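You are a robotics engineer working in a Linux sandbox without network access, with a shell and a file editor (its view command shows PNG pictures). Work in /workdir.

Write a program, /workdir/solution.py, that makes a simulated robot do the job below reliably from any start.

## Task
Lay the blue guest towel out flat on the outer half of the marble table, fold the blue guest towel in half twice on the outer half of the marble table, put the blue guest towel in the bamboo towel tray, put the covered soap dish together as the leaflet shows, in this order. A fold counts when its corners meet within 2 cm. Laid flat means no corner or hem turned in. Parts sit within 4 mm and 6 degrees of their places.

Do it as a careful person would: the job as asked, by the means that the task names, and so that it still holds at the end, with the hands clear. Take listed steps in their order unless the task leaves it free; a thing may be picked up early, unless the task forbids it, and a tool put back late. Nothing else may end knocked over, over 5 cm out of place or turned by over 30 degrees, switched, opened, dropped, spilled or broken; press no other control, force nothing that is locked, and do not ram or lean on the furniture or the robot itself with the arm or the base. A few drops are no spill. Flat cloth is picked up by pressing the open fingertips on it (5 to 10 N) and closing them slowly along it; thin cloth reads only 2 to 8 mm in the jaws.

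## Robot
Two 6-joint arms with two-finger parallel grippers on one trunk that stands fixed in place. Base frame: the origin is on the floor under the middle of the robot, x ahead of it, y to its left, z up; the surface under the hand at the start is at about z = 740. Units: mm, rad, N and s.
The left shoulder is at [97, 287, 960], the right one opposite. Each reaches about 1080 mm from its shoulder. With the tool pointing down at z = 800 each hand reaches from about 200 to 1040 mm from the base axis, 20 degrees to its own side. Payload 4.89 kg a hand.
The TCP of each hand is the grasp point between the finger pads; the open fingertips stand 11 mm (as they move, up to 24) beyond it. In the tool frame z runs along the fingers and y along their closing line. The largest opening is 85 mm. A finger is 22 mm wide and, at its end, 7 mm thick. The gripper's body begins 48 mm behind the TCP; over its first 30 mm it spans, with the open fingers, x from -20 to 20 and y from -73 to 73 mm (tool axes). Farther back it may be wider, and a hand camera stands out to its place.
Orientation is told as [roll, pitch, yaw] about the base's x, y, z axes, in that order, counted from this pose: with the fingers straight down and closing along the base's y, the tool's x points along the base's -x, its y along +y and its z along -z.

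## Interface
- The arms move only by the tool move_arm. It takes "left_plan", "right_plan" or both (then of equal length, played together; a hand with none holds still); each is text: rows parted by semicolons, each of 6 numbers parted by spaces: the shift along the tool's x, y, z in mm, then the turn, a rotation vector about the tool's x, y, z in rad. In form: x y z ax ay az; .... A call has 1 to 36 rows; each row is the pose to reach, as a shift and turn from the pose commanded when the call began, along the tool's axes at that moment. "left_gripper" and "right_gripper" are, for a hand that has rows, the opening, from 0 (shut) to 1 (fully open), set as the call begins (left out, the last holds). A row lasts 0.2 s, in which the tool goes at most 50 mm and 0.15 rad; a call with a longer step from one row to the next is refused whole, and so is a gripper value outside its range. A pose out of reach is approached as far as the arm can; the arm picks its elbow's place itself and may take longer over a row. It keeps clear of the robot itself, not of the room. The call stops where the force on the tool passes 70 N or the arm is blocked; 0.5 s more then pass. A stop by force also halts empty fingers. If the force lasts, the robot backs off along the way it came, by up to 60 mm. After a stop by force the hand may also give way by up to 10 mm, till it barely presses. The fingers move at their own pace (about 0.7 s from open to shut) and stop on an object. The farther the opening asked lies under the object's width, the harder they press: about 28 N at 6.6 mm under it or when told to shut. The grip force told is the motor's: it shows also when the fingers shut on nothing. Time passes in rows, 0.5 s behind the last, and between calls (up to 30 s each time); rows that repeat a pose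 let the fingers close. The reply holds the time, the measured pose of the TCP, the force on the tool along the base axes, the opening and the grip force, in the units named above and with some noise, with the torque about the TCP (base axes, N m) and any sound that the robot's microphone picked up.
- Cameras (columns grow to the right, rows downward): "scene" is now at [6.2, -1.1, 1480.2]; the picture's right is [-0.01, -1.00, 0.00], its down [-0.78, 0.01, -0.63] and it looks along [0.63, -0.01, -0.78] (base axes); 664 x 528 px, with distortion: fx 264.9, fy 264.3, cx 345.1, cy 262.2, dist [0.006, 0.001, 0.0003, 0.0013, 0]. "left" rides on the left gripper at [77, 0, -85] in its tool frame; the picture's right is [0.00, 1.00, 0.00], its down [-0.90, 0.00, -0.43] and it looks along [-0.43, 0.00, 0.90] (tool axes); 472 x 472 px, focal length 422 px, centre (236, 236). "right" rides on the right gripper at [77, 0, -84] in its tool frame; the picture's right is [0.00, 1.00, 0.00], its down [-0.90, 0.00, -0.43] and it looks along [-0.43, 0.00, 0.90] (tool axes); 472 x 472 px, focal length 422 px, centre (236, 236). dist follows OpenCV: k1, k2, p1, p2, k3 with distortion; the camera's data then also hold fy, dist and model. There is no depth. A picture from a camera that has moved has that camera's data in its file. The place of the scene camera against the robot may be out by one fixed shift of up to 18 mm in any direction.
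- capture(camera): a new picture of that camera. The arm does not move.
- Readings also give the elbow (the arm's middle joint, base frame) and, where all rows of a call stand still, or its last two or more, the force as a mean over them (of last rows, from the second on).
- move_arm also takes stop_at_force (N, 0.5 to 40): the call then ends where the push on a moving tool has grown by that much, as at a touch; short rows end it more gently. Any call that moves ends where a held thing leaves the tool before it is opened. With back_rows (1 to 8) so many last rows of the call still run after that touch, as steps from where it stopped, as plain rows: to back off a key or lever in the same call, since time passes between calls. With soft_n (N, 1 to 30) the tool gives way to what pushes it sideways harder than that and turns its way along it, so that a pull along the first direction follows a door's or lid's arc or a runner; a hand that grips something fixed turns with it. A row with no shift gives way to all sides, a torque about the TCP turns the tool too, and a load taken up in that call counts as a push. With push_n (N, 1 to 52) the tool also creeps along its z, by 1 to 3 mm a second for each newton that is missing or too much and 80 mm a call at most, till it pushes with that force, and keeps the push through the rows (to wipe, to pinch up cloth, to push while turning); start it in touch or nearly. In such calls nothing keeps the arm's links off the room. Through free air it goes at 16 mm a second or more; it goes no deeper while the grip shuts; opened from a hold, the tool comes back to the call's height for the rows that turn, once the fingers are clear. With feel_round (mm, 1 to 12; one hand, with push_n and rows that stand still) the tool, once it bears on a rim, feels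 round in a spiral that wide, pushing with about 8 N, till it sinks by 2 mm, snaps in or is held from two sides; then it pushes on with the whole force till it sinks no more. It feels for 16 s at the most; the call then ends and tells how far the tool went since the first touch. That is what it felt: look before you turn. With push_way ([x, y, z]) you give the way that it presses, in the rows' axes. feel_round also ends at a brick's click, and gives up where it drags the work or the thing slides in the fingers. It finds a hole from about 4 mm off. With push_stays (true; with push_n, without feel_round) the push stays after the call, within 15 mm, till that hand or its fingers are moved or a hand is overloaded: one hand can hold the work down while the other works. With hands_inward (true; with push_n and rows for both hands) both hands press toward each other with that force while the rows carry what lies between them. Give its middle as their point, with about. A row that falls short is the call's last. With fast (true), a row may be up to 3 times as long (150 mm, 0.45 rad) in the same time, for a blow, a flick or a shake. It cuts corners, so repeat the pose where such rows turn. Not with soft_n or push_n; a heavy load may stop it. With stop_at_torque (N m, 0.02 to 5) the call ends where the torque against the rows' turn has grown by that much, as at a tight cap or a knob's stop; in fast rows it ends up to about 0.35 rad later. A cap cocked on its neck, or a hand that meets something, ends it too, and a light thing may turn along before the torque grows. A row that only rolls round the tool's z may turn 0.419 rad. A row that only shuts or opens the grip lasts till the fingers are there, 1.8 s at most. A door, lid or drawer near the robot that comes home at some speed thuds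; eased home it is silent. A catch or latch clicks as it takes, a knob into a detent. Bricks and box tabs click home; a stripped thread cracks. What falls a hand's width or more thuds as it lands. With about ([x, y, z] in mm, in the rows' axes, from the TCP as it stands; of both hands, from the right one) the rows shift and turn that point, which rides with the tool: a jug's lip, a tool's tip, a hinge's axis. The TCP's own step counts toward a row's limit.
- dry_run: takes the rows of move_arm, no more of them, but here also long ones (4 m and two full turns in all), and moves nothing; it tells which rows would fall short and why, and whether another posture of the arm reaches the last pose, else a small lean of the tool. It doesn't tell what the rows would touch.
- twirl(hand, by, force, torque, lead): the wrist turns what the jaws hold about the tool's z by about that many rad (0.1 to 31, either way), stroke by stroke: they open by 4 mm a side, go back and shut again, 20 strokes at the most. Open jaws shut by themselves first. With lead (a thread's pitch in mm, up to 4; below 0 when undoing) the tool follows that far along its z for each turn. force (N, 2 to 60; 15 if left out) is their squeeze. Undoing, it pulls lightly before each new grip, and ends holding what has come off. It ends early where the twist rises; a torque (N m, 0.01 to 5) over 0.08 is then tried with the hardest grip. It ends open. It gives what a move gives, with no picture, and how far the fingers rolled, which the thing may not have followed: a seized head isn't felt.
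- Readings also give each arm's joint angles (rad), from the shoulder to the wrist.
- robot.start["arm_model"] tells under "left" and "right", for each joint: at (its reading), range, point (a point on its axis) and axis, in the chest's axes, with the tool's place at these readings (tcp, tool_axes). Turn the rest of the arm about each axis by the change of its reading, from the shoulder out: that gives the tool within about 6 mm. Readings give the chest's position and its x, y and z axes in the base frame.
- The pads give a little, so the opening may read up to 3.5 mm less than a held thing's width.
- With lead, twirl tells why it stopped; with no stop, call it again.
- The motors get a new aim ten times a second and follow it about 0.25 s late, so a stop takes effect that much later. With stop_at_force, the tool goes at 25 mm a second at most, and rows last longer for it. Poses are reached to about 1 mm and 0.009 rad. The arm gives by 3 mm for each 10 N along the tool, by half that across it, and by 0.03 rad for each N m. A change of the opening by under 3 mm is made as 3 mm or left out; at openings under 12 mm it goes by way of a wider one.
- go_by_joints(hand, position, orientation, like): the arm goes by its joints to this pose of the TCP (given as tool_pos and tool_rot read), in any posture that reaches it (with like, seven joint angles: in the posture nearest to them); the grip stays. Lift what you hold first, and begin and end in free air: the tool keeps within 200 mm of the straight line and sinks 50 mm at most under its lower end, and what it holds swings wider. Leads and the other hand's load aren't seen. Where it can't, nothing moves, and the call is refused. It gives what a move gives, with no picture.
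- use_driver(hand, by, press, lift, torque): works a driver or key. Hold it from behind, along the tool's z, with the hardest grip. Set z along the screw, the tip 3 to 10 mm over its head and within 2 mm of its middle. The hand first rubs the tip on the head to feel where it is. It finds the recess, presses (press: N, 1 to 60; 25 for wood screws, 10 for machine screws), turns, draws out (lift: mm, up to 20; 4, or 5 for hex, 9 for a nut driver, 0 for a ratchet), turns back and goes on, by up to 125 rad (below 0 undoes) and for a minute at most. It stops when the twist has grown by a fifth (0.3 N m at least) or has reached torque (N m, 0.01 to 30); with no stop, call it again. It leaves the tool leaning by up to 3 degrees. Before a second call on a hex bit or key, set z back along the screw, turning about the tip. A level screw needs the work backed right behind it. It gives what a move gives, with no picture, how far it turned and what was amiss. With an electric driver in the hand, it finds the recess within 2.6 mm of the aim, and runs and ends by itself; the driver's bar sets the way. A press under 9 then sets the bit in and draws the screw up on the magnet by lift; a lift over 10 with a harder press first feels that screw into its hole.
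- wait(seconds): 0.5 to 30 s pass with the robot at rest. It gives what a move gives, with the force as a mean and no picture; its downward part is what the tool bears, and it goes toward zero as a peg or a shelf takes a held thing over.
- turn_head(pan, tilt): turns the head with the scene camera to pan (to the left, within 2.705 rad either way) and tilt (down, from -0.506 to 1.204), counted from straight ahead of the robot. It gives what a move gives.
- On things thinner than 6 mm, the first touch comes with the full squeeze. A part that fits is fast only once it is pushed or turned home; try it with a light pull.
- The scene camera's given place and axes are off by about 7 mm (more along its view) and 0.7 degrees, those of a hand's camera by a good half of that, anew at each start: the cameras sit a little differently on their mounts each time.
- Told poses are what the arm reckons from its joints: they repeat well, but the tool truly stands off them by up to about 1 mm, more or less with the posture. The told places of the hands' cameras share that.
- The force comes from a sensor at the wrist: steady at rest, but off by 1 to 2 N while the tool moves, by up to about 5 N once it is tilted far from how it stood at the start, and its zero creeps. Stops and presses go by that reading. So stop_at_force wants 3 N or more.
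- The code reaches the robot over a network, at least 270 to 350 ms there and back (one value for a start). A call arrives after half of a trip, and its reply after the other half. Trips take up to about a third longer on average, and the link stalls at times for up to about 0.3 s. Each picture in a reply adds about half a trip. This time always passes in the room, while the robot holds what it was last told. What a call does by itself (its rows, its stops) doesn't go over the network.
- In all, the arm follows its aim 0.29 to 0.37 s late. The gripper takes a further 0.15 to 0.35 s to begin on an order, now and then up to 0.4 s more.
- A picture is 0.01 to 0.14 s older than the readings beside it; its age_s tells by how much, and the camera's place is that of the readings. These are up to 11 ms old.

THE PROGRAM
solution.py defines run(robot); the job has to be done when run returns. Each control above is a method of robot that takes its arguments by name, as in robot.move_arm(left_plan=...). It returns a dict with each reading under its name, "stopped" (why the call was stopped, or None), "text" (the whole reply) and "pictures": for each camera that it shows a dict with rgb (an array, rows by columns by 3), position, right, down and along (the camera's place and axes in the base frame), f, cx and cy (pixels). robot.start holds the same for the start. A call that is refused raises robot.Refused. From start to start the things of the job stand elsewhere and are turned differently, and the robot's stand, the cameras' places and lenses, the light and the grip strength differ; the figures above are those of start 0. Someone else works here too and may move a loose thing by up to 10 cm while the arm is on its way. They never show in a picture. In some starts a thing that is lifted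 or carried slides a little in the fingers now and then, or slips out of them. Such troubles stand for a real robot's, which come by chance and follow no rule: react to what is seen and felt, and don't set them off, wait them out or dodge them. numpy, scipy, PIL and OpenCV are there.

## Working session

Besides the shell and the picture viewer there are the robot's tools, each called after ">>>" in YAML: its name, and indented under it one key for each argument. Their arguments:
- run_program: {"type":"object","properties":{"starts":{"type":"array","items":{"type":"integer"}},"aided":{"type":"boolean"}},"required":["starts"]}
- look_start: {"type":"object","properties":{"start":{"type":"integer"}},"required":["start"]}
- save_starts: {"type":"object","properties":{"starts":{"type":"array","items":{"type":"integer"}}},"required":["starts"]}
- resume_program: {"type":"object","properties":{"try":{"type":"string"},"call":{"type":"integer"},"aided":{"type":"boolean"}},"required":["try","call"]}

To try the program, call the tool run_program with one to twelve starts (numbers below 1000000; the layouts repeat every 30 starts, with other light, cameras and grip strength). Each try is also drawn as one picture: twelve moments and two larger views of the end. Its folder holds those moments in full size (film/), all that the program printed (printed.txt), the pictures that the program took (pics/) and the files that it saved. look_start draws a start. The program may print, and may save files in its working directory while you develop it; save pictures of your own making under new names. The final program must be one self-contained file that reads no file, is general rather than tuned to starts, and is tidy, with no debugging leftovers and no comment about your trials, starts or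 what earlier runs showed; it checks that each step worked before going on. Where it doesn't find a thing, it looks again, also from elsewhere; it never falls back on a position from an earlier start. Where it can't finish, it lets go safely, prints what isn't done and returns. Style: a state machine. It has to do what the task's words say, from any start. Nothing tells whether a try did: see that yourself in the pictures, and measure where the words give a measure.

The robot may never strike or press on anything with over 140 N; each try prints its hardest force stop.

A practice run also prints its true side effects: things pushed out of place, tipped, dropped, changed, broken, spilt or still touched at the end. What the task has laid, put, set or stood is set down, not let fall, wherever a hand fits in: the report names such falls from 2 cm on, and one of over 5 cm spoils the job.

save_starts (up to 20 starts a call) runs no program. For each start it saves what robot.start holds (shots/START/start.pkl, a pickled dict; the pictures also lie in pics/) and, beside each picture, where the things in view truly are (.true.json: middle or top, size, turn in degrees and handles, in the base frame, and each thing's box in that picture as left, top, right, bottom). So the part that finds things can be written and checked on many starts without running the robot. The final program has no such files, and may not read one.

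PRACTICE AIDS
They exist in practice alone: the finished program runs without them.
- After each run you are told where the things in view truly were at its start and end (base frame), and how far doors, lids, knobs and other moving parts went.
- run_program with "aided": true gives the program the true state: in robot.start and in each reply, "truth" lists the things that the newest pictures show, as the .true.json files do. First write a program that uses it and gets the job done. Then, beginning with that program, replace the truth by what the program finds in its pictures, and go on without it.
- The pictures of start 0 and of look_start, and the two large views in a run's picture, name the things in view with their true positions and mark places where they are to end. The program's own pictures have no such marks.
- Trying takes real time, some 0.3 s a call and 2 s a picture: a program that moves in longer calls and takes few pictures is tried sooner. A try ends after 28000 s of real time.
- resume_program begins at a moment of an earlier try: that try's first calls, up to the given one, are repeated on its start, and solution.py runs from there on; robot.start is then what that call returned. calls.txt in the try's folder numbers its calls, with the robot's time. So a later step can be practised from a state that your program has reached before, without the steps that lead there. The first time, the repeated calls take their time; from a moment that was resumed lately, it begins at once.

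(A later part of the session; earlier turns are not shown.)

```bash
cd /workdir; cat src/f_job.py
```

```text
# ---------------------------------------------------------------- the job

STEPS = ('lay the towel out flat', 'fold the towel in half', 'fold the towel in half again',
         'put the towel in the tray', 'put the soap dish together')

ROOM = 570.0                # free length of table that laying the towel out takes
EDGE_MARGIN = 22.0          # between the table's front edge and the towel
FIRST_FOLD = dict(opening=52.0, inset=35.0, bias=5.0, hang=128.0, run=80.0, way=-1.0)
SECOND_FOLD = dict(opening=70.0, bias=7.0, run=100.0)
STOWING = dict(opening=70.0, depth=52.0, run=75.0, tilt=0.1)

Part = namedtuple('Part', 'name shape seat closing width depth tolerance')
PARTS = (
    Part('drain grid', GRID, level((0, 0, 5)), 1, 56.0, 6.5, 3.2),
    Part('first soap', SOAP, level((23.5, 0, 27), np.pi / 2), 0, 46.0, 16.0, 2.0),
    Part('second soap', SOAP, level((-23.5, 0, 27), np.pi / 2), 0, 46.0, 16.0, 2.0),
    Part('cover', COVER, level((0, 0, 6)), 0, 22.0, 16.0, 3.2),
)


def grasp_on(part):
    """The tool's pose in the axes of the part that it holds."""
    axes = downward(0.0 if part.closing else np.pi / 2)
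    return Pose(UP * (part.shape.size[2] - part.depth + fingertip(part.width)), axes)


def turned_for(part, pose, yaw):
    """Of the part's two equal poses, half a turn apart, the one held with the tool's yaw nearer to yaw."""
    tool = compose(pose, grasp_on(part))
    return pose if -tool.axes[:, 0] @ turn(yaw * UP)[:, 0] >= 0 else compose(pose, level(np.zeros(3), np.pi))


def misplacement(shape, pose, seat):
    """How far a part is off its seat: sideways, in height, in yaw and in tilt."""
    offset = shape.middle(pose) - shape.middle(seat)
    yaw = wrap(heading(pose.axes[:, 0]) - heading(seat.axes[:, 0]), np.pi)
    return distance(offset[:2], 0), abs(offset[2]), abs(yaw), tilt_of(pose)


def choose_corners(tips, middle, front, avoid):
    """Two free corners on one edge of the towel, the left hand's first."""
    pairs = []
    for index, one in enumerate(tips):
        for other in tips[:index]:
            left, right = sorted((one, other), key=lambda tip: -tip.place @ (0.6, 1, 0))
            span = at(left.place - right.place, 0)
            outward = np.cross(unit(span), UP)
            aside = (left.place - middle) @ outward
            if not 170 < distance(span, 0) < TOWEL_LENGTH + 25:
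                continue
            cost = sum(tip.clutter + 0.0003 * (tip.place[0] - front)
                       + 0.15 * any(distance(tip.place[:2], place[:2]) < 70 for place in avoid) for tip in (left, right))
            cost += 0.2 * (abs(aside) < 35) + 0.2 * (aside < 0 and distance(span, 0) > TOWEL_WIDTH + 25)
            pairs.append((cost, {'left': left, 'right': right}))
    return min(pairs, key=lambda pair: pair[0])[1] if pairs else None


class Job:
    """The state machine. Each state is a method that returns the next one."""

    def __init__(self, robot):
        self.arms = Arms(robot)
        self.done = 0
        self.tries = {}
        self.front = self.middle_y = self.limit = None
        self.tray = self.tray_home = self.board = self.dish = self.origin = None
        self.cloth = self.tips = self.ends = None
        self.last_held = []
        self.loose = {}
        self.seated = 0
        self.resume = self.survey

    def run(self):
        state = self.survey
        try:
            while state:
                try:
                    state = state()
                except Interrupted as stop:
                    print('Interrupted:', stop)
                    state = self.recover
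        except Trouble as trouble:
            print('Giving up:', trouble)
            self.leave()
        for step in STEPS[self.done:]:
            print('Not done:', step)

    def attempt(self, what, limit):
        self.tries[what] = self.tries.get(what, 0) + 1
        if self.tries[what] > limit:
            raise Trouble('could not ' + what)

    # ------------------------------------------------------------ finding things

    def overlook(self, places):
        """Pictures of the whole depth of the table's outer half, for each hand from above its y."""
        return self.arms.look_from({hand: Pose(np.array([self.front + 85, y, 1250]), downward())
                                    for hand, y in places.items()})

    def search(self, name, hand, y, find):
        for shift in (0, 110, -60, 220):
            found = find(self.overlook({hand: y + SIDE[hand] * shift}))
            if found:
                return found
        raise Trouble('cannot find the ' + name)

    def search_tray(self, y):
        self.tray = self.search('tray', 'right', y, lambda views: find_tray(views, self.front))

    def survey(self):
        self.attempt('find the table and the towel', 4)
        shift = np.array([(0, 0, 0), (120, 0, 0), (-60, -150, 0), (60, 150, 0)][self.tries['find the table and the towel'] - 1])
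        views = self.arms.look_from({hand: Pose(shift + (400, 120 + 210 * SIDE[hand], 1250), downward()) for hand in HANDS})
        self.front = find_front_edge(views)
        if self.front is None:
            return self.survey
        self.cloth = find_cloth(views, (self.front + 200, 120 + shift[1]), TABLE_Z + 20, (380, 900), 2.0)
        return self.find_surroundings if self.cloth else self.survey

    def find_surroundings(self):
        y = self.cloth.middle[1]
        views = self.overlook({'left': y + 320, 'right': y - 300})
        self.tray = find_tray(views[1:], self.front)
        if not self.tray:
            self.search_tray(y - 300)
        self.tray_home = self.tray
        self.board = find_board(views[:1], self.front)
        if not self.board:
            self.board = self.search('soap board', 'left', y + 320, lambda more: find_board(more, self.front))
            views = self.overlook({'left': self.board.place[1]})
        things = [(BOARD, self.board)] + [(shape, pose) for shape in (SOAP, GRID)
                                          for pose in spot(shape, views[:1], self.front, self.board)
                                          if pose.place[0] < self.front + 380]
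        self.limit = min(to_base(pose, shape.vertices)[:, 1].min() for shape, pose in things)
        self.middle_y = self.limit - 45 - TOWEL_LENGTH / 2
        return self.make_room

    # ------------------------------------------------------------ the tray

    def slide_tray(self, goal):
        """Take the tray by its right wall and slide it to the goal. Returns whether it was found to be there."""
        arms = self.arms
        wall = Pose(np.array([3 - TRAY.size[0] / 2, 0, 38]), downward(-np.pi / 2))
        arms.rise(['right'], 900)
        view, = arms.look_from({'right': viewpoint(self.tray.place - 40 * LEFT, 400, downward())})
        tray, share = TRAY.fit([view], self.tray, STANDING, (10, 5, 2))
        if share < 0.55:
            self.search_tray(self.tray.place[1])
            return False
        self.tray = tray
        if distance(tray.place, goal.place) < 12:
            return True
        grasp = compose(tray, wall)
        arms.move(Leg({'right': shifted(grasp, 60 * UP)}), Leg({'right': grasp}, 25), grip={'right': 30})
        arms.stay(['right'], opening=0)
        if 3 < arms.opening('right') < 12:
            arms.move(Leg({'right': compose(goal, wall)}, 25))
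            self.tray = goal
        arms.release(['right'], 30)
        return False

    def make_room(self):
        """Slide the tray aside for the time that the towel needs the table."""
        self.resume = self.make_room
        self.attempt('slide the tray aside', 5)
        excess = to_base(self.tray_home, TRAY.vertices)[:, 1].max() - (self.limit - ROOM)
        goal = shifted(self.tray_home, -max(excess, 0) * LEFT)
        return self.inspect_towel if self.slide_tray(goal) else self.make_room

    def return_tray(self):
        self.resume = self.return_tray
        self.attempt('slide the tray back', 5)
        return self.find_dish if self.slide_tray(self.tray_home) else self.return_tray

    # ------------------------------------------------------------ laying the towel out

    def look_at_towel(self, middle):
        poses = {hand: viewpoint(at(middle, TABLE_Z) + 55 * SIDE[hand] * LEFT, 540, downward(0, 0.12, -0.2 * SIDE[hand]))
                 for hand in HANDS}
        self.arms.rise(HANDS, 880)
        farther = max(HANDS, key=lambda hand: -SIDE[hand] * (self.arms.aim[hand].place[1] - middle[1]))
        if abs(self.arms.aim['left'].place[1] - self.arms.aim['right'].place[1]) < 220:
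            self.arms.move(Leg({farther: poses[farther]}), grip={farther: OPEN})
        return self.arms.look_from(poses)

    def inspect_towel(self):
        self.resume, self.done = self.inspect_towel, 0
        self.attempt('lay the towel out flat', 12)
        middle = np.array([self.front + 175, self.middle_y, TABLE_Z])
        for shift in (0, 120, -240):
            views = self.look_at_towel(middle + shift * LEFT)
            self.cloth = find_cloth(views, middle, TABLE_Z + LAYER)
            if self.cloth:
                break
        else:
            raise Trouble('cannot find the towel')
        if not self.cloth.whole:
            views += self.look_at_towel(self.cloth.middle)
            self.cloth = find_cloth(views, self.cloth.middle, TABLE_Z + LAYER)
        on_table = self.cloth.outline[:, 0].min() > self.front
        if self.cloth.lies_flat() and on_table and self.cloth.lengthwise()[1] > 0.9:
            self.done = 1
            return self.fold_lengthwise
        self.tips = choose_corners(find_tips(views[-2:], self.cloth.middle), self.cloth.middle, self.front, self.last_held)
        return self.lay_out if self.tips else self.shake_out

    def lay_out(self):
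        """Take two corners, lift and stretch the edge between them, and lay the towel down with a drag."""
        arms, tips = self.arms, self.tips
        span = at(tips['left'].place - tips['right'].place, 0)
        side = np.sign(np.cross(span, tips['left'].place - self.cloth.middle)[2]) or 1.0

        def plan(long_edge):
            way, across = (-side * AHEAD, LEFT) if long_edge else (side * LEFT, AHEAD)
            return way, across, {hand: unit(-way - SIDE[hand] * across) for hand in HANDS}

        _, _, inward = plan(distance(span, 0) > TOWEL_WIDTH + 25)
        finger = {hand: -np.sign(inward[hand][1]) for hand in HANDS}

        def tool_axes(hand, toward_cloth):
            return downward(heading(finger[hand] * toward_cloth) + np.pi / 2)

        poses = {hand: reaching(hand, at(tip.place + 16 * tip.inward, TABLE_Z + 9), tool_axes(hand, tip.inward), 52)
                 for hand, tip in tips.items()}
        views = arms.look_from({hand: shifted(pose, 140 * UP) for hand, pose in poses.items()})
        for hand, view in zip(poses, views):
            near = find_cloth([view], tips[hand].place, tips[hand].place[2], (300, 300))
            if not near or all(distance(tip.place, tips[hand].place) > 25 for tip in near.tips()):
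                return self.inspect_towel
        self.last_held = [tip.place for tip in tips.values()]
        if not arms.pinch(poses, 52):
            return self.inspect_towel

        centre = np.array([self.front + 115, self.middle_y + 30, TABLE_Z + 410])

        def hanging(direction, half, axes):
            return {hand: reaching(hand, centre + SIDE[hand] * half * direction, axes[hand]) for hand in HANDS}

        def held_span():
            return distance(arms.fingertips('left'), arms.fingertips('right'))

        axes = {hand: tool_axes(hand, inward[hand]) for hand in HANDS}
        direction, half = unit(span), min(held_span() / 2, 190 if distance(span, 0) > TOWEL_WIDTH + 25 else 112)
        arms.move(Leg({hand: shifted(arms.aim[hand], 80 * UP) for hand in HANDS}, 30), Leg(hanging(direction, half, axes), 40))
        for widest in (150, 235):
            apart = {hand: shifted(arms.aim[hand], SIDE[hand] * (widest - held_span() / 2) * direction) for hand in HANDS}
            if widest > held_span() / 2 and arms.feel(Leg(apart, 5), 3):
                break
        half = min(held_span() / 2 - 2, 205)
        way, across, inward = plan(half > 152)
        axes = {hand: tool_axes(hand, inward[hand]) for hand in HANDS}
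        swing = wrap(heading(across) - heading(direction))
        legs = [Leg(hanging(turn(angle * UP) @ direction, half, axes))
                for angle in np.linspace(0, swing, 1 + int(abs(swing) // 1.2), endpoint=False)[1:]]
        if half > 152:
            end, length, run = self.front + (EDGE_MARGIN + 265 if way[0] > 0 else EDGE_MARGIN + 35), 275, 50 if way[0] > 0 else 25
            end = np.array([end, self.middle_y, 0])
        else:
            end, length, run = self.limit - (69 if way[1] > 0 else 503), 425, 60
            end = np.array([self.front + EDGE_MARGIN + TOWEL_WIDTH / 2 - 6, end, 0])
        ends = {hand: end + SIDE[hand] * half * across for hand in HANDS}
        arms.move(*legs, *dragging(ends, axes, way, length, run, TABLE_Z, 9, 36)[half > 152:])
        self.last_held = list(ends.values())
        arms.release(HANDS, 45)
        return self.inspect_towel

    def shake_out(self):
        """Lift the towel by one point and lay it down in a line, so that other corners come to show."""
        self.resume, self.done = self.inspect_towel, 0
        self.attempt('bring out the corners of the towel', 3)
        arms = self.arms
        arms.rise(HANDS, 900)
        self.park('left')
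        tip = min(self.cloth.tips(), key=lambda tip: tip.clutter, default=Tip(self.cloth.middle, LEFT, 0))
        axes = closing_along(tip.inward, 0)
        grasp = reaching('right', at(tip.place + 16 * tip.inward, TABLE_Z + 12), axes, 52)
        arms.move(Leg({'right': shifted(grasp, 140 * UP)}))
        if arms.pinch({'right': grasp}, 52):
            end = np.array([self.front + 170, self.middle_y - 200, 0])
            legs = dragging({'right': end}, {'right': downward()}, -LEFT, 420, 20, TABLE_Z, 12, 40)
            arms.move(Leg({'right': shifted(arms.aim['right'], 250 * UP)}), *legs)
            arms.release(['right'], 45)
        self.last_held = []
        return self.inspect_towel

    # ------------------------------------------------------------ folding

    def look_at_ends(self, places, along, away, z):
        """Each hand looks closely at its end of the towel."""
        across = np.cross(UP, along)
        views = self.arms.look_from({hand: viewpoint(at(places[hand], z) - 40 * SIDE[hand] * along, away,
                                                     closing_along(across, -SIDE[hand] * np.pi / 2)) for hand in HANDS})
        ends = {}
        for hand, view in zip(HANDS, views):
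            cloth = find_cloth([view], places[hand], z, (420, 320), 1.0)
            ends[hand] = cloth.end(SIDE[hand] * along) if cloth else None
        return ends if all(ends.values()) else None

    def fold_lengthwise(self):
        """Lift the towel by its long middle line, so that the halves hang side by side, and lay it down."""
        arms, fold = self.arms, FIRST_FOLD
        along = self.cloth.lengthwise()
        places = {hand: self.cloth.box.place + SIDE[hand] * along * self.cloth.length / 2 for hand in HANDS}
        ends = self.look_at_ends(places, along, 390, TABLE_Z + LAYER)
        if not ends or any(distance(ends[hand].middle[:2], places[hand][:2]) > 25 for hand in HANDS):
            return self.inspect_towel
        along = unit(ends['left'].middle - ends['right'].middle)
        way = fold['way'] * np.cross(along, UP)
        poses = {hand: reaching(hand, end.middle - SIDE[hand] * fold['inset'] * along - fold['bias'] * way + 8 * UP,
                                closing_along(way, -SIDE[hand] * np.pi / 2), fold['opening']) for hand, end in ends.items()}
        if not arms.pinch(poses, fold['opening']):
            return self.inspect_towel
        half = distance(arms.fingertips('left'), arms.fingertips('right')) / 2 + 1.5
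        way = fold['way'] * AHEAD
        centre = np.array([self.front + EDGE_MARGIN + 85, self.middle_y, TABLE_Z])
        last = {hand: centre + 54 * way + SIDE[hand] * half * LEFT for hand in HANDS}
        axes = {hand: downward(-SIDE[hand] * np.pi / 2) for hand in HANDS}
        arms.move(Leg({hand: shifted(arms.aim[hand], (fold['hang'] + 25) * UP) for hand in HANDS}, 25),
                  *dragging(last, axes, way, fold['hang'], fold['run'], TABLE_Z, 14, 20)[1:])
        arms.release(HANDS, 36)
        places = {hand: centre + SIDE[hand] * (half + fold['inset']) * LEFT for hand in HANDS}
        self.ends = self.look_at_ends(places, LEFT, 290, TABLE_Z + LAYER)
        return self.check_strip

    def check_strip(self):
        """Halves that miss each other make the strip wider than half the towel."""
        if not self.ends:
            return self.inspect_towel
        length = distance(self.ends['left'].middle, self.ends['right'].middle)
        widths = [end.width for end in self.ends.values()]
        if abs(length - TOWEL_LENGTH) > 30 or max(abs(np.array(widths) - TOWEL_WIDTH / 2)) > 20:
            return self.inspect_towel
        self.done = 2
        return self.fold_across

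    def fold_across(self):
        """Lift the strip by its middle and lay it down doubled."""
        arms, fold = self.arms, SECOND_FOLD
        left, right = self.ends['left'].middle, self.ends['right'].middle
        along, hang = unit(left - right), distance(left, right) / 2 - 24
        grasp = reaching('right', (left + right) / 2 + fold['bias'] * along + 11 * UP, closing_along(along, 0), fold['opening'])
        arms.move(Leg({'left': self.parking('left')}), Leg({'right': shifted(grasp, 120 * UP)}), grip={'right': fold['opening']})
        if not arms.pinch({'right': grasp}, fold['opening']):
            return self.inspect_towel
        last = np.array([self.front + 135, self.middle_y + 60 - hang, TABLE_Z])
        arms.move(Leg({'right': shifted(arms.aim['right'], (hang + 25) * UP)}, 28),
                  *dragging({'right': last}, {'right': downward()}, -LEFT, hang, fold['run'], TABLE_Z, 20, 22)[1:])
        arms.release(['right'], 45)
        self.look_at_stack(last + 80 * LEFT, TABLE_Z)
        return self.check_stack

    def look_at_stack(self, middle, floor):
        for away in (340, 480):
            view, = self.arms.look_from({'right': viewpoint(at(middle, floor), away, downward(0, 0.2))})
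            self.cloth = find_cloth([view], middle, floor + 2 * LAYER, (500, 560), 1.0)
            if self.cloth and self.cloth.whole:
                break
            middle = self.cloth.middle if self.cloth else middle

    def stack_is_neat(self):
        return bool(self.cloth and self.cloth.whole and abs(self.cloth.length - TOWEL_LENGTH / 2) < 30
                    and abs(self.cloth.width - TOWEL_WIDTH / 2) < 30)

    def check_stack(self):
        if not self.stack_is_neat():
            return self.inspect_towel
        self.done = 3
        return self.stow

    def stow(self):
        """Take the stack by its fold and lay it into the tray."""
        self.attempt('put the towel in the tray', 4)
        arms, carry = self.arms, STOWING
        along = self.cloth.lengthwise()
        fold, hem = self.cloth.end(-along), self.cloth.end(along)
        if not (fold and hem):
            return self.inspect_towel
        axes = lean(closing_along(along, 0), -along, carry['tilt'])
        grasp = reaching('right', fold.middle + (carry['depth'] - carry['opening'] / 2) * along + 14 * UP, axes, carry['opening'])
        if not arms.pinch({'right': grasp}, carry['opening']):
            self.look_at_stack(self.cloth.middle, TABLE_Z)
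            return self.check_stack
        hang = distance(fold.middle, hem.middle) - 0.6 * carry['depth']
        way, held = -self.tray.axes[:, 0], arms.aim['right']
        axes = closing_along(way, 0)
        legs = dragging({'right': self.tray.place + (hang - 112) * way}, {'right': axes}, way, hang, carry['run'], TRAY_FLOOR, 22, 22)
        arms.move(Leg({'right': shifted(held, 20 * along + 60 * UP)}, 25),
                  Leg({'right': Pose(held.place + 70 * along + (hang + 40) * UP, axes)}, 35), *legs)
        arms.release(['right'], 45)
        self.look_at_stack(self.tray.place, TRAY_FLOOR)
        return self.check_tray

    def check_tray(self):
        if not self.stack_is_neat():
            raise Trouble('the towel came apart on its way to the tray')
        if (abs(to_own(self.tray, self.cloth.outline)[:, :2]) > TRAY.size[:2] / 2).any():
            return self.stow
        self.done = 4
        return self.return_tray

    # ------------------------------------------------------------ the soap dish

    def spot_parts(self, shapes, shift=0.0):
        self.arms.rise(['left'], 880)
        views = self.overlook({'left': self.board.place[1] + shift})
        for shape in shapes:
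            self.loose[shape] = spot(shape, views, self.front, self.board)

    def find_dish(self):
        self.resume = self.find_dish
        self.attempt('find the soap dish', 6)
        self.park('right')
        self.spot_parts((DISH, GRID, SOAP, COVER), (0, 0, 60, -60)[self.tries['find the soap dish'] % 4 - 1])
        for guess in self.loose[DISH]:
            if all(distance(guess.place, cover.place) > 60 for cover in self.loose[COVER][:1]):
                views = [self.arms.look_from({'left': viewpoint(guess.place + shift, 230, downward(0, 0.15, roll))})[0]
                         for shift, roll in ((15 * AHEAD, 0.25), (15 * AHEAD, 0))]
                dish, share = DISH.fit(views, guess, (10, 10, 1, 0.005, 0.005, 0.1))
                if share > 0.6:
                    self.dish = dish
                    return self.fetch_part
        return self.find_dish

    def seat_of(self, part):
        return compose(self.dish, part.seat)

    def examine(self, part, guess):
        """The part's pose from two close pictures, the second from straight over it; None if it is not there."""
        views, pose = [], turned_for(part, guess, 0)
        for offset in (np.array([25, 50, 95]), np.array([0, 0, 85])):
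            tool = compose(level(pose.place, heading(pose.axes[:, 0])), grasp_on(part))
            views += self.arms.look_from({'left': shifted(tool, offset)})
            pose, share = part.shape.fit(views, pose, LYING, (9, 6, 4, 2, 1.5))
            if share < 0.45:
                return None
        return pose

    def fetch_part(self):
        self.resume = self.look_for_part
        arms, part = self.arms, PARTS[self.seated]
        placed = [self.seat_of(other).place for other in PARTS[:self.seated] if other.shape is part.shape]
        guesses = [guess for guess in self.loose[part.shape] if all(distance(guess.place[:2], seat[:2]) > 22 for seat in placed)]
        pose = self.examine(part, guesses[0]) if guesses else None
        if not pose:
            return self.look_for_part
        self.attempt('seat the ' + part.name, 6)
        self.loose[part.shape] = guesses[1:]
        grasp = compose(pose, grasp_on(part))
        arms.move(Leg({'left': shifted(grasp, -35 * grasp.axes[:, 2])}, 30), grip={'left': part.width + 16})
        if arms.feel(Leg({'left': grasp}, 5), 6):
            arms.rise(['left'], grasp.place[2] + 60)
            return self.look_for_part
        arms.stay(['left'], opening=max(part.width - 10, 0))
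        if abs(arms.opening('left') - part.width + 1) > 4:
            arms.release(['left'], part.width + 16)
            return self.look_for_part
        self.origin = grasp
        return self.place_part

    def look_for_part(self):
        part = PARTS[self.seated]
        what = 'find the ' + part.name
        self.attempt(what, 7)
        self.spot_parts((GRID, SOAP, COVER), (0, 0, 60, -60)[self.tries[what] % 4 - 1])
        return self.fetch_part

    def carry(self, part, goal):
        """Bring the held part to the tool's goal, no higher than it takes to clear the other parts."""
        start = self.arms.aim['left']
        line = np.linspace(start.place, goal.place, 12)[:, :2]
        floor = self.dish.place[2] + (20, 27, 49, 49)[self.seated] + 12
        for shape, poses in self.loose.items():
            for pose in poses:
                room = np.linalg.norm(line - pose.place[:2], axis=1).min() - (part.shape.size[0] + shape.size[0]) * 0.6
                if room < 5 and shape is not DISH:
                    floor = max(floor, pose.place[2] + shape.size[2] + 14)
        z = max(floor + grasp_on(part).place[2], goal.place[2])
        self.arms.move(Leg({'left': Pose(at(start.place, z), start.axes)}, 20), Leg({'left': Pose(at(goal.place, z), goal.axes)}, 30),
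                       Leg({'left': goal}, 20), hold=1)

    def set_down(self, goal):
        """Lower the held part till it bears. Returns how far above the goal the tool stopped."""
        self.arms.feel(Leg({'left': shifted(goal, -1.0 * UP)}, 2.2), 4)
        return self.arms.tool('left').place[2] - goal.place[2]

    def put_back(self, part):
        self.carry(part, shifted(self.origin, 15 * UP))
        self.set_down(self.origin)
        self.arms.release(['left'], part.width + 16)

    def place_part(self):
        arms, part = self.arms, PARTS[self.seated]
        grasp = grasp_on(part)
        seat = turned_for(part, self.seat_of(part), heading(-arms.aim['left'].axes[:, 0]))
        self.carry(part, shifted(compose(seat, grasp), 26 * UP))
        view = arms.look('left')
        slack = (5, 0.3, 2, 0.02, 0.06, 0.01) if part.closing else (0.3, 5, 2, 0.06, 0.02, 0.05 if part.shape is COVER else 0.01)
        held, share = part.shape.fit([view], compose(view.tool, inverse(grasp)), slack)
        if share > 0.35:
            grasp = compose(inverse(held), view.tool)
        view.hide(held, part.shape.vertices * 1.03)
        self.hide_seated(view)
        dish, share = DISH.fit([view], self.dish, (1, 1, 0.1, 0.001, 0.001, 0.01), (4, 2, 1.5))
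        if share < 0.15 or distance(dish.place, self.dish.place) > 3:
            self.put_back(part)
            return self.find_dish
        goal = compose(seat, grasp)
        arms.move(Leg({'left': shifted(goal, (8 if part.shape is SOAP else 19) * UP)}, 10))
        gap = self.set_down(goal)
        if gap > 5 and part.shape is not SOAP:
            arms.stay(['left'], 2, push_n=8, feel_round=5)
            gap = arms.tool('left').place[2] - goal.place[2]
        if gap > 5:
            self.put_back(part)
            return self.find_dish
        arms.release(['left'], part.width + 10, 30)
        return self.check_part

    def hide_seated(self, view):
        for part in PARTS[:self.seated]:
            view.hide(self.seat_of(part), part.shape.vertices * 1.04)

    def check_part(self):
        arms, part = self.arms, PARTS[self.seated]
        seat, axes = self.seat_of(part), arms.aim['left'].axes
        away = 270 if part.shape is COVER else 215
        view, = arms.look_from({'left': viewpoint(DISH.middle(self.dish), away, downward(heading(-axes[:, 0]), 0))})
        pose, share = part.shape.fit([view], seat, (10, 10, 2, 0.05, 0.05, 0.2))
        if share < 0.45:
            return self.look_for_part
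        view.hide(pose, part.shape.vertices * 1.03)
        self.hide_seated(view)
        dish, share = DISH.fit([view], self.dish, (3, 3, 0.1, 0.001, 0.001, 0.03), (4, 2, 1.5))
        if share > 0.6:
            self.dish = dish
        aside, height, yaw, tilt = misplacement(part.shape, pose, self.seat_of(part))
        if aside > part.tolerance or height > 4 or yaw > 0.06 or tilt > 0.08:
            self.loose[part.shape].insert(0, pose)
            return self.fetch_part
        self.seated += 1
        if self.seated < len(PARTS):
            return self.fetch_part
        self.done = len(STEPS)
        return self.finish

    # ------------------------------------------------------------ ending and mishaps

    def parking(self, hand):
        return Pose(np.array([self.front + 70, self.middle_y + 330 * SIDE[hand], 1020]), downward(-0.6 * SIDE[hand]))

    def park(self, hand):
        self.arms.rise([hand], 900)
        self.arms.move(Leg({hand: self.parking(hand)}))

    def let_go(self):
        """Lower whatever the hands hold till it bears, open them and lift them clear."""
        arms = self.arms
        holding = [hand for hand in HANDS if arms.readings[hand + '_gripper_force'] > 10 and arms.opening(hand) > 1]
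        if holding:
            low = {hand: shifted(arms.aim[hand], UP * min(TABLE_Z + 20 - arms.fingertips(hand)[2], 0)) for hand in holding}
            if max(arms.opening(hand) for hand in holding) < 15:
                arms.play({hand: path[:36] for hand, path in arms.rows([Leg(low, 30)]).items()})
            else:
                arms.feel(Leg(low, 5), 4)
            arms.release(holding, min(max(arms.opening(hand) for hand in holding) + 25, OPEN))
        arms.rise(HANDS, 900)

    def recover(self):
        self.attempt('move freely', 10)
        self.let_go()
        return self.resume

    def finish(self):
        self.arms.rise(HANDS, 950)

    def leave(self):
        """Let go of everything and bring the tray back to its place."""
        try:
            self.let_go()
            if self.tray_home and distance(self.tray.place, self.tray_home.place) > 12:
                self.slide_tray(self.tray_home)
            self.finish()
        except (Interrupted, Trouble) as stop:
            print('Could not tidy up:', stop)


def run(robot):
    Job(robot).run()
```

```bash
cd /workdir; cat src/a_geometry.py src/b_pictures.py
```

```text
"""Lay out, fold and stow the guest towel, then put the covered soap dish together.

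The job runs as a state machine (class Job). Every state looks first, acts, and
leaves it to a fresh look to decide what comes next. All seeing is done with the
two hand cameras, whose mounts are calibrated on the outline of the open fingers.
Lengths are in mm, angles in rad, forces in N, places in the base frame.
"""
from collections import namedtuple

import cv2
import numpy as np
from scipy.ndimage import map_coordinates
from scipy.spatial.transform import Rotation

HANDS = ('left', 'right')
AHEAD, LEFT, UP = np.eye(3)
TABLE_Z = 740.0

Pose = namedtuple('Pose', 'place axes')


class Trouble(Exception):
    """The job cannot be carried on."""


# ---------------------------------------------------------------- geometry

def unit(vector):
    vector = np.asarray(vector, float)
    return vector / max(np.linalg.norm(vector), 1e-9)


def distance(a, b):
    return float(np.linalg.norm(np.asarray(a) - b))


def at(point, z):
    """The point moved to the height z."""
    return np.array([point[0], point[1], z], float)


def wrap(angle, period=2 * np.pi):
    return (angle + period / 2) % period - period / 2


def turn(vector):
    return Rotation.from_rotvec(vector).as_matrix()


def turn_between(a, b):
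    """Rotation vector, in the axes a, that leads from a to b."""
    return Rotation.from_matrix(a.T @ b).as_rotvec()


def heading(vector):
    return float(np.arctan2(vector[1], vector[0]))


def tilt_of(pose):
    return float(np.arccos(np.clip(pose.axes[2, 2], -1, 1)))


def level(point, yaw=0.0):
    """Pose of a thing that stands upright."""
    return Pose(np.asarray(point, float), turn(yaw * UP))


def to_base(pose, points):
    return pose.place + np.asarray(points, float) @ pose.axes.T


def to_own(pose, points):
    return (np.asarray(points, float) - pose.place) @ pose.axes


def compose(outer, inner):
    return Pose(to_base(outer, inner.place), outer.axes @ inner.axes)


def inverse(pose):
    return Pose(-pose.place @ pose.axes, pose.axes.T)


def downward(yaw=0.0, pitch=0.0, roll=0.0):
    """Axes of a tool that points down, turned as the robot tells orientations."""
    return Rotation.from_euler('xyz', [roll, pitch, yaw]).as_matrix() @ np.diag([-1.0, 1.0, -1.0])


def fingertip(opening):
    """How far the fingertips stand beyond the TCP."""
    return float(np.interp(opening, [0, 30, 50, 60, 70, 85], [24, 23.5, 21, 19, 16, 11]))


def prism(length, width, radius, bottom, top, shift=(0, 0)):
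    """Vertices of an upright prism with rounded corners."""
    angles = np.radians(np.arange(7.5, 360, 15))
    ring = np.c_[np.cos(angles), np.sin(angles)]
    ring = np.sign(ring) * [length / 2 - radius, width / 2 - radius] + radius * ring + shift
    return np.vstack([np.c_[ring, np.full(len(ring), z)] for z in (bottom, top)])


def rounded_block(length, width, radius, bottom, top, bevel):
    """Vertices of a prism whose upper and lower edges are rounded as well."""
    layers = []
    for angle in (0, np.pi / 6, np.pi / 3, np.pi / 2):
        inset, rise = bevel * (1 - np.cos(angle)), bevel * (1 - np.sin(angle))
        layers.append(prism(length - 2 * inset, width - 2 * inset, max(radius - inset, 0.1),
                            bottom + rise, top - rise))
    return np.vstack(layers)


# ---------------------------------------------------------------- pictures

CAMERA = Pose(np.array([77.0, 0.0, -84.8]),
              turn(np.radians(-25.5) * LEFT) @ np.array([[0.0, -1, 0], [1, 0, 0], [0, 0, 1]]))
EXACT_MOUNT = Pose(np.zeros(3), np.eye(3))

Calibration = namedtuple('Calibration', 'mount gains share')
UNCALIBRATED = Calibration(EXACT_MOUNT, np.ones(3), 0.0)


def viewpoint(target, away, axes):
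    """Pose of a tool with these axes whose camera has the target in the part of the picture clear of the fingers."""
    sight = axes @ CAMERA.axes @ unit([0, -0.17, 1])
    return Pose(target - away * sight - axes @ CAMERA.place, axes)


def brightness(rgb):
    return rgb.mean(-1)


def darkness(rgb):
    return -rgb.mean(-1)


def blueness(rgb):
    red, green, blue = np.moveaxis(rgb, -1, 0)
    return 200 * (0.5 * (green + blue) - red) / (brightness(rgb) + 40)


def lilacness(rgb):
    red, green, blue = np.moveaxis(rgb, -1, 0)
    return 200 * np.maximum(np.minimum(0.5 * (red + blue), 1.25 * red) - green, 0) / (brightness(rgb) + 40)


def woodiness(rgb):
    red, _, blue = np.moveaxis(rgb, -1, 0)
    return 200 * np.maximum(red - blue, 0) / (brightness(rgb) + 40)


class View:
    """A hand camera's picture, with its colours and the camera's place corrected."""

    def __init__(self, picture, calibration=UNCALIBRATED, opening=85.0):
        axes = np.array([picture[key] for key in ('right', 'down', 'along')], float).T
        told = Pose(np.array(picture['position'], float), Rotation.from_matrix(axes).as_matrix())
        self.tool = compose(told, inverse(CAMERA))
        self.camera = compose(told, calibration.mount)
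        self.focal = picture['f']
        self.centre = np.array([picture['cx'], picture['cy']]) - 0.5
        balanced = np.minimum(picture['rgb'] * calibration.gains, 255).astype(np.float32)
        self.rgb = cv2.GaussianBlur(balanced, (0, 0), 0.7)
        self.channels = {}
        self.free = np.zeros(self.rgb.shape[:2], np.uint8)
        self.free[2:-2, 2:-2] = 1
        for side in (-1, 1):
            self.hide(self.tool, prism(25, 10, 1, -48, fingertip(opening) + 1.5, (0, side * (opening / 2 + 3.2))))
            self.hide(self.tool, prism(26, 30, 1, -48, fingertip(opening) - 10, (0, side * (opening / 2 + 18))))

    def hide(self, pose, vertices):
        """Mark the pixels that a convex body covers as not to be used."""
        pixels = np.rint(self.project(to_base(pose, vertices))).astype(np.int32)
        cv2.fillConvexPoly(self.free, cv2.convexHull(pixels), 0)

    def project(self, points):
        own = to_own(self.camera, points)
        return self.centre + self.focal * own[..., :2] / np.maximum(own[..., 2:], 1.0)

    def locate(self, pixels, z):
        """Where the rays through the pixels meet the height z."""
        pixels = (np.asarray(pixels, float) - self.centre) / self.focal
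        rays = np.concatenate([pixels, np.ones_like(pixels[..., :1])], -1) @ self.camera.axes.T
        return self.camera.place + rays * (z - self.camera.place[2]) / rays[..., 2:]

    def sees(self, pixels):
        return map_coordinates(self.free, np.moveaxis(pixels[..., ::-1], -1, 0), order=0) > 0

    def sample(self, channel, pixels):
        if channel not in self.channels:
            self.channels[channel] = channel(self.rgb)
        return map_coordinates(self.channels[channel], np.moveaxis(pixels[..., ::-1], -1, 0),
                               order=1, mode='nearest')

    def find_edges(self, channel, pixels, normals, reach, either_way=False):
        """Offsets along the normals to where the channel drops most, and the size of that drop."""
        steps = np.arange(-reach - 1.5, reach + 1.6, 0.5)
        profile = self.sample(channel, pixels[:, None] + normals[:, None] * steps[:, None])
        drop, steps = profile[:, :-4] - profile[:, 4:], steps[2:-2]
        if either_way:
            drop = abs(drop)
        best = 1 + (drop * np.exp(-0.5 * (steps / reach) ** 2))[:, 1:-1].argmax(1)
        before, peak, after = (drop[np.arange(len(drop)), best + k] for k in (-1, 0, 1))
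        shift = np.clip((before - after) / np.minimum(2 * (before - 2 * peak + after), -1e-6), -1, 1)
        return steps[best] + 0.5 * shift, peak


class Chart:
    """The pictures of a level plane, put together as seen from straight above."""

    def __init__(self, views, middle, size, z, cell=2.0):
        self.cell = cell
        self.corner = at(np.asarray(middle[:2]) - np.asarray(size) / 2, z)
        counts = (np.asarray(size) / cell).astype(int) + 1
        self.points = self.place(np.moveaxis(np.indices(counts), 0, -1))
        self.rgb = np.zeros(self.points.shape, np.float32)
        nearest = np.full(counts, np.inf)
        for view in views:
            pixels = view.project(self.points).astype(np.float32)
            away = np.linalg.norm(self.points - view.camera.place, axis=-1)
            use = (cv2.remap(view.free, pixels, None, cv2.INTER_NEAREST) > 0) & (away < nearest)
            self.rgb[use] = cv2.remap(view.rgb, pixels, None, cv2.INTER_LINEAR)[use]
            nearest[use] = away[use]
        self.seen = np.isfinite(nearest)

    def place(self, cells):
        cells = np.asarray(cells, float) * self.cell
        return self.corner + np.concatenate([cells, np.zeros_like(cells[..., :1])], -1)

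    def read(self, layer, points):
        cells = (np.asarray(points)[..., :2] - self.corner[:2]) / self.cell
        return map_coordinates(layer.astype(np.float32), np.moveaxis(cells, -1, 0), order=1)

    def blobs(self, mask, least, most=np.inf, bridge=0.0, speck=4.0):
        """Masks of the connected patches with an area in the given range, largest first."""
        mask = (mask & self.seen).astype(np.uint8)
        for operation, span in ((cv2.MORPH_OPEN, speck), (cv2.MORPH_CLOSE, bridge)):
            width = 2 * int(span / self.cell / 2) + 1
            mask = cv2.morphologyEx(mask, operation, cv2.getStructuringElement(cv2.MORPH_ELLIPSE, (width, width)))
        _, labels, stats, _ = cv2.connectedComponentsWithStats(mask)
        areas = stats[:, cv2.CC_STAT_AREA] * self.cell ** 2
        return [labels == k for k in np.argsort(-areas) if k and least <= areas[k] <= most]

    def rectangles(self, channel, size, contrast, count=1, yaws=np.radians(np.arange(0, 180, 7.5))):
        """Poses of the rectangles of this size whose four sides stand out best in a channel."""
        inner = cv2.erode(self.seen.astype(np.uint8), np.ones((5, 5)))
        slopes = [slope * inner for slope in np.gradient(cv2.GaussianBlur(channel(self.rgb), (0, 0), 1.0))]
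        slopes = [cv2.GaussianBlur(slope / (np.hypot(*slopes) + contrast / 4), (0, 0), 0.8) for slope in slopes]
        rows, columns = self.seen.shape
        border = int(max(size[:2]) / self.cell)
        slopes = np.pad(np.array(slopes, np.float32), ((0, 0), (border, border), (border, border)))
        best, best_yaw = np.zeros((rows, columns), np.float32), np.zeros((rows, columns))
        for yaw in yaws:
            axes, sides = turn(yaw * UP)[:2, :2].T, []
            for axis in (0, 1):
                outward = np.tensordot(axes[axis].astype(np.float32), slopes, 1)
                line = np.outer(np.linspace(-0.38, 0.38, 10), axes[1 - axis] * size[1 - axis])
                for sign in (-1, 1):
                    cells = border + np.rint((line + sign * axes[axis] * size[axis] / 2) / self.cell).astype(int)
                    sides.append(-sign / len(line) * sum(outward[i:i + rows, j:j + columns] for i, j in cells))
            score = 0.6 * np.mean(sides, 0) + 0.4 * np.min(sides, 0)
            best_yaw[score > best] = yaw
            best = np.maximum(best, score)
        found = []
        while len(found) < count and best.max() > 0.15:
            cell = np.unravel_index(best.argmax(), best.shape)
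            found.append(level(self.points[cell], best_yaw[cell]))
            best[np.linalg.norm(self.points - self.points[cell], axis=-1) < 0.8 * size[1]] = 0
        return found

    def box(self, mask):
        """Pose, length and width of the smallest rectangle round a patch."""
        middle, sides, angle = cv2.minAreaRect(self.points[mask][:, :2].astype(np.float32))
        yaw = np.radians(angle + (90 if sides[1] > sides[0] else 0))
        return level(at(middle, self.corner[2]), yaw), max(sides), min(sides)


def settle(pose, start, slack, pivot, terms, scale):
    """Robust least squares step that brings a body's points onto edges found in pictures.

    Each term holds a function from the pose to pixels, the edge pixels, their normals and
    weights. slack is how far the pose is expected to lie from start, along and about its own axes.
    """
    def moved(step):
        axes = pose.axes @ turn(step[3:])
        return Pose(to_base(pose, pivot + step[:3]) - axes @ pivot, axes)

    def misses(trial):
        return np.concatenate([((draw(trial) - edges) * normals).sum(1) for draw, edges, normals, _ in terms])

    weights = np.concatenate([term[3] for term in terms])
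    stiffness = 1 / np.square(slack)
    now = misses(pose)
    slopes = np.array([(misses(moved(step)) - now) / step.sum() for step in np.diag([0.1] * 3 + [0.001] * 3)]).T
    drift = np.r_[to_own(start, to_base(pose, pivot)) - pivot, turn_between(start.axes, pose.axes)]
    step = np.zeros(6)
    for _ in range(6):
        trusted = slopes.T * weights / (1 + ((now + slopes @ step) / scale) ** 2)
        step = -np.linalg.solve(trusted @ slopes + np.diag(stiffness), trusted @ now + stiffness * drift)
    return moved(step), abs(now + slopes @ step)


def finger_outline():
    """Points on the outline of the open fingers and a point inside for each, in the camera's axes."""
    points, ahead, inside = [], [], []
    for side in (-1, 1):
        for start, end, count in (((10.2, 44.1, 8.85), (10.2, 47.4, 8.85), 8),
                                  ((4, 42.6, 11.36), (-5, 42.6, 11.36), 12),
                                  ((-11, 42.6, 3), (-11, 42.6, -18), 24),
                                  ((11, 48.95, 4), (11, 48.95, 1), 5)):
            line = np.linspace(start, end, count) * [1, side, 1]
            points.append(line)
            ahead.append(line + unit(line[-1] - line[0]))
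            inside.append(np.tile([0, 46 * side, -5], (count, 1)))
    return [to_own(CAMERA, np.vstack(group)) for group in (points, ahead, inside)]


def calibrate(picture):
    """A hand camera's mount error and white balance, both taken from its open grey fingers."""
    view = View(picture)
    points, ahead, inside = finger_outline()

    def draw(mount, own=points):
        own = to_own(mount, own)
        return view.centre + view.focal * own[..., :2] / own[..., 2:]

    pixels = draw(EXACT_MOUNT)
    normals = (draw(EXACT_MOUNT, ahead) - pixels)[:, ::-1] * [1, -1]
    normals *= np.sign(((pixels - draw(EXACT_MOUNT, inside)) * normals).sum(1))[:, None]
    normals /= np.linalg.norm(normals, axis=1)[:, None]

    shifts = np.mgrid[-7:7.1:0.5, -7:7.1:0.5, -14:14.1:1.0].reshape(3, -1).T
    trials = draw(EXACT_MOUNT, points[::3] - shifts[:, None])
    within, without = (view.sample(brightness, trials + side * 2 * normals[::3]) for side in (-1, 1))
    score = np.clip(np.log((without + 20) / (within + 20)), -0.5, 0.8).sum(1)
    mount = Pose(shifts[score.argmax()], np.eye(3))
    for reach in (4, 3, 2):
        pixels = draw(mount)
        offsets, strength = view.find_edges(darkness, pixels, normals, reach)
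        usable = (strength > 10) & (pixels < len(view.rgb) - 3).all(1) & (pixels > 2).all(1)
        term = (draw, pixels + normals * offsets[:, None], normals, 4.0 * usable)
        mount, miss = settle(mount, EXACT_MOUNT, [2.1, 2.1, 4.5, 0.005, 0.005, 0.005], np.zeros(3), [term], reach / 4)
    pads = to_own(CAMERA, [(x, y, z) for x in range(-6, 7) for y in (-42.6, 42.6) for z in range(-15, 4)])
    columns, rows = np.clip(np.rint(draw(mount, pads)).astype(int), 0, len(view.rgb) - 1).T
    grey = np.median(view.rgb[rows, columns], 0) + 1
    return Calibration(mount, grey.max() / grey, float(np.mean(usable & (miss < 0.4))))


class Shape:
    """A rigid thing, as convex pieces that each stand out in one colour channel."""

    def __init__(self, size, *pieces):
        self.size = np.array(size, float)
        self.pieces = pieces
        self.vertices = np.vstack([piece[0] for piece in pieces])

    def middle(self, pose):
        return to_base(pose, self.size * UP / 2)

    def outline(self, view, pose, spacing=3.0):
        """For each piece: points of its outline in the thing's axes, their pixels and outward normals."""
        for vertices, channel, contrast in self.pieces:
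            pixels = view.project(to_base(pose, vertices))
            ring = cv2.convexHull(pixels.astype(np.float32), returnPoints=False)[:, 0]
            ring = np.r_[ring, ring[0]]
            sides = np.diff(pixels[ring], axis=0)
            lengths = np.linalg.norm(sides, axis=1) + 1e-9
            run = np.r_[0, np.cumsum(lengths)]
            stations = np.linspace(0, run[-1], int(np.clip(run[-1] / spacing, 12, 200)), endpoint=False)
            side = np.searchsorted(run, stations, 'right') - 1
            points = np.array([np.interp(stations, run, column) for column in vertices[ring].T]).T
            normals = sides[side, ::-1] * [1, -1] / lengths[side, None]
            yield points, view.project(to_base(pose, points)), normals, channel, contrast

    def fit(self, views, start, slack, reaches=(6, 4, 2, 1.5)):
        """The pose near start that fits the pictures best, and the share of the outline found there.

        The outline is sought within each of the reaches (mm) in turn.
        """
        pose = start
        for reach in reaches:
            terms, sharp, owners, visible = [], [], [], []
            for index, view in enumerate(views):
                zoom = view.focal / distance(view.camera.place, pose.place)
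                for points, pixels, normals, channel, contrast in self.outline(view, pose):
                    offsets, strength = view.find_edges(channel, pixels, normals, max(reach * zoom, 2.0), contrast < 0)
                    edges = pixels + normals * offsets[:, None]
                    seen = view.sees(edges + 2 * normals) & view.sees(edges - 2 * normals)
                    weights = seen * np.clip(strength / abs(contrast) - 0.5, 0, 1)
                    terms.append((lambda trial, view=view, points=points: view.project(to_base(trial, points)),
                                  edges, normals, weights))
                    sharp.append(weights > 0.3)
                    visible.append(seen)
                    owners.append(np.full(len(points), index))
            pose, miss = settle(pose, start, slack, self.size * UP / 2, terms, max(reach * zoom / 3, 0.8))
        found = np.concatenate(sharp) & (miss < 1.5)
        owners, visible = np.concatenate(owners), np.concatenate(visible)
        shares = [found[owners == k].sum() / max(visible[owners == k].sum(), 0.4 * np.sum(owners == k))
                  for k in range(len(views))]
        return pose, float(min(shares))
```

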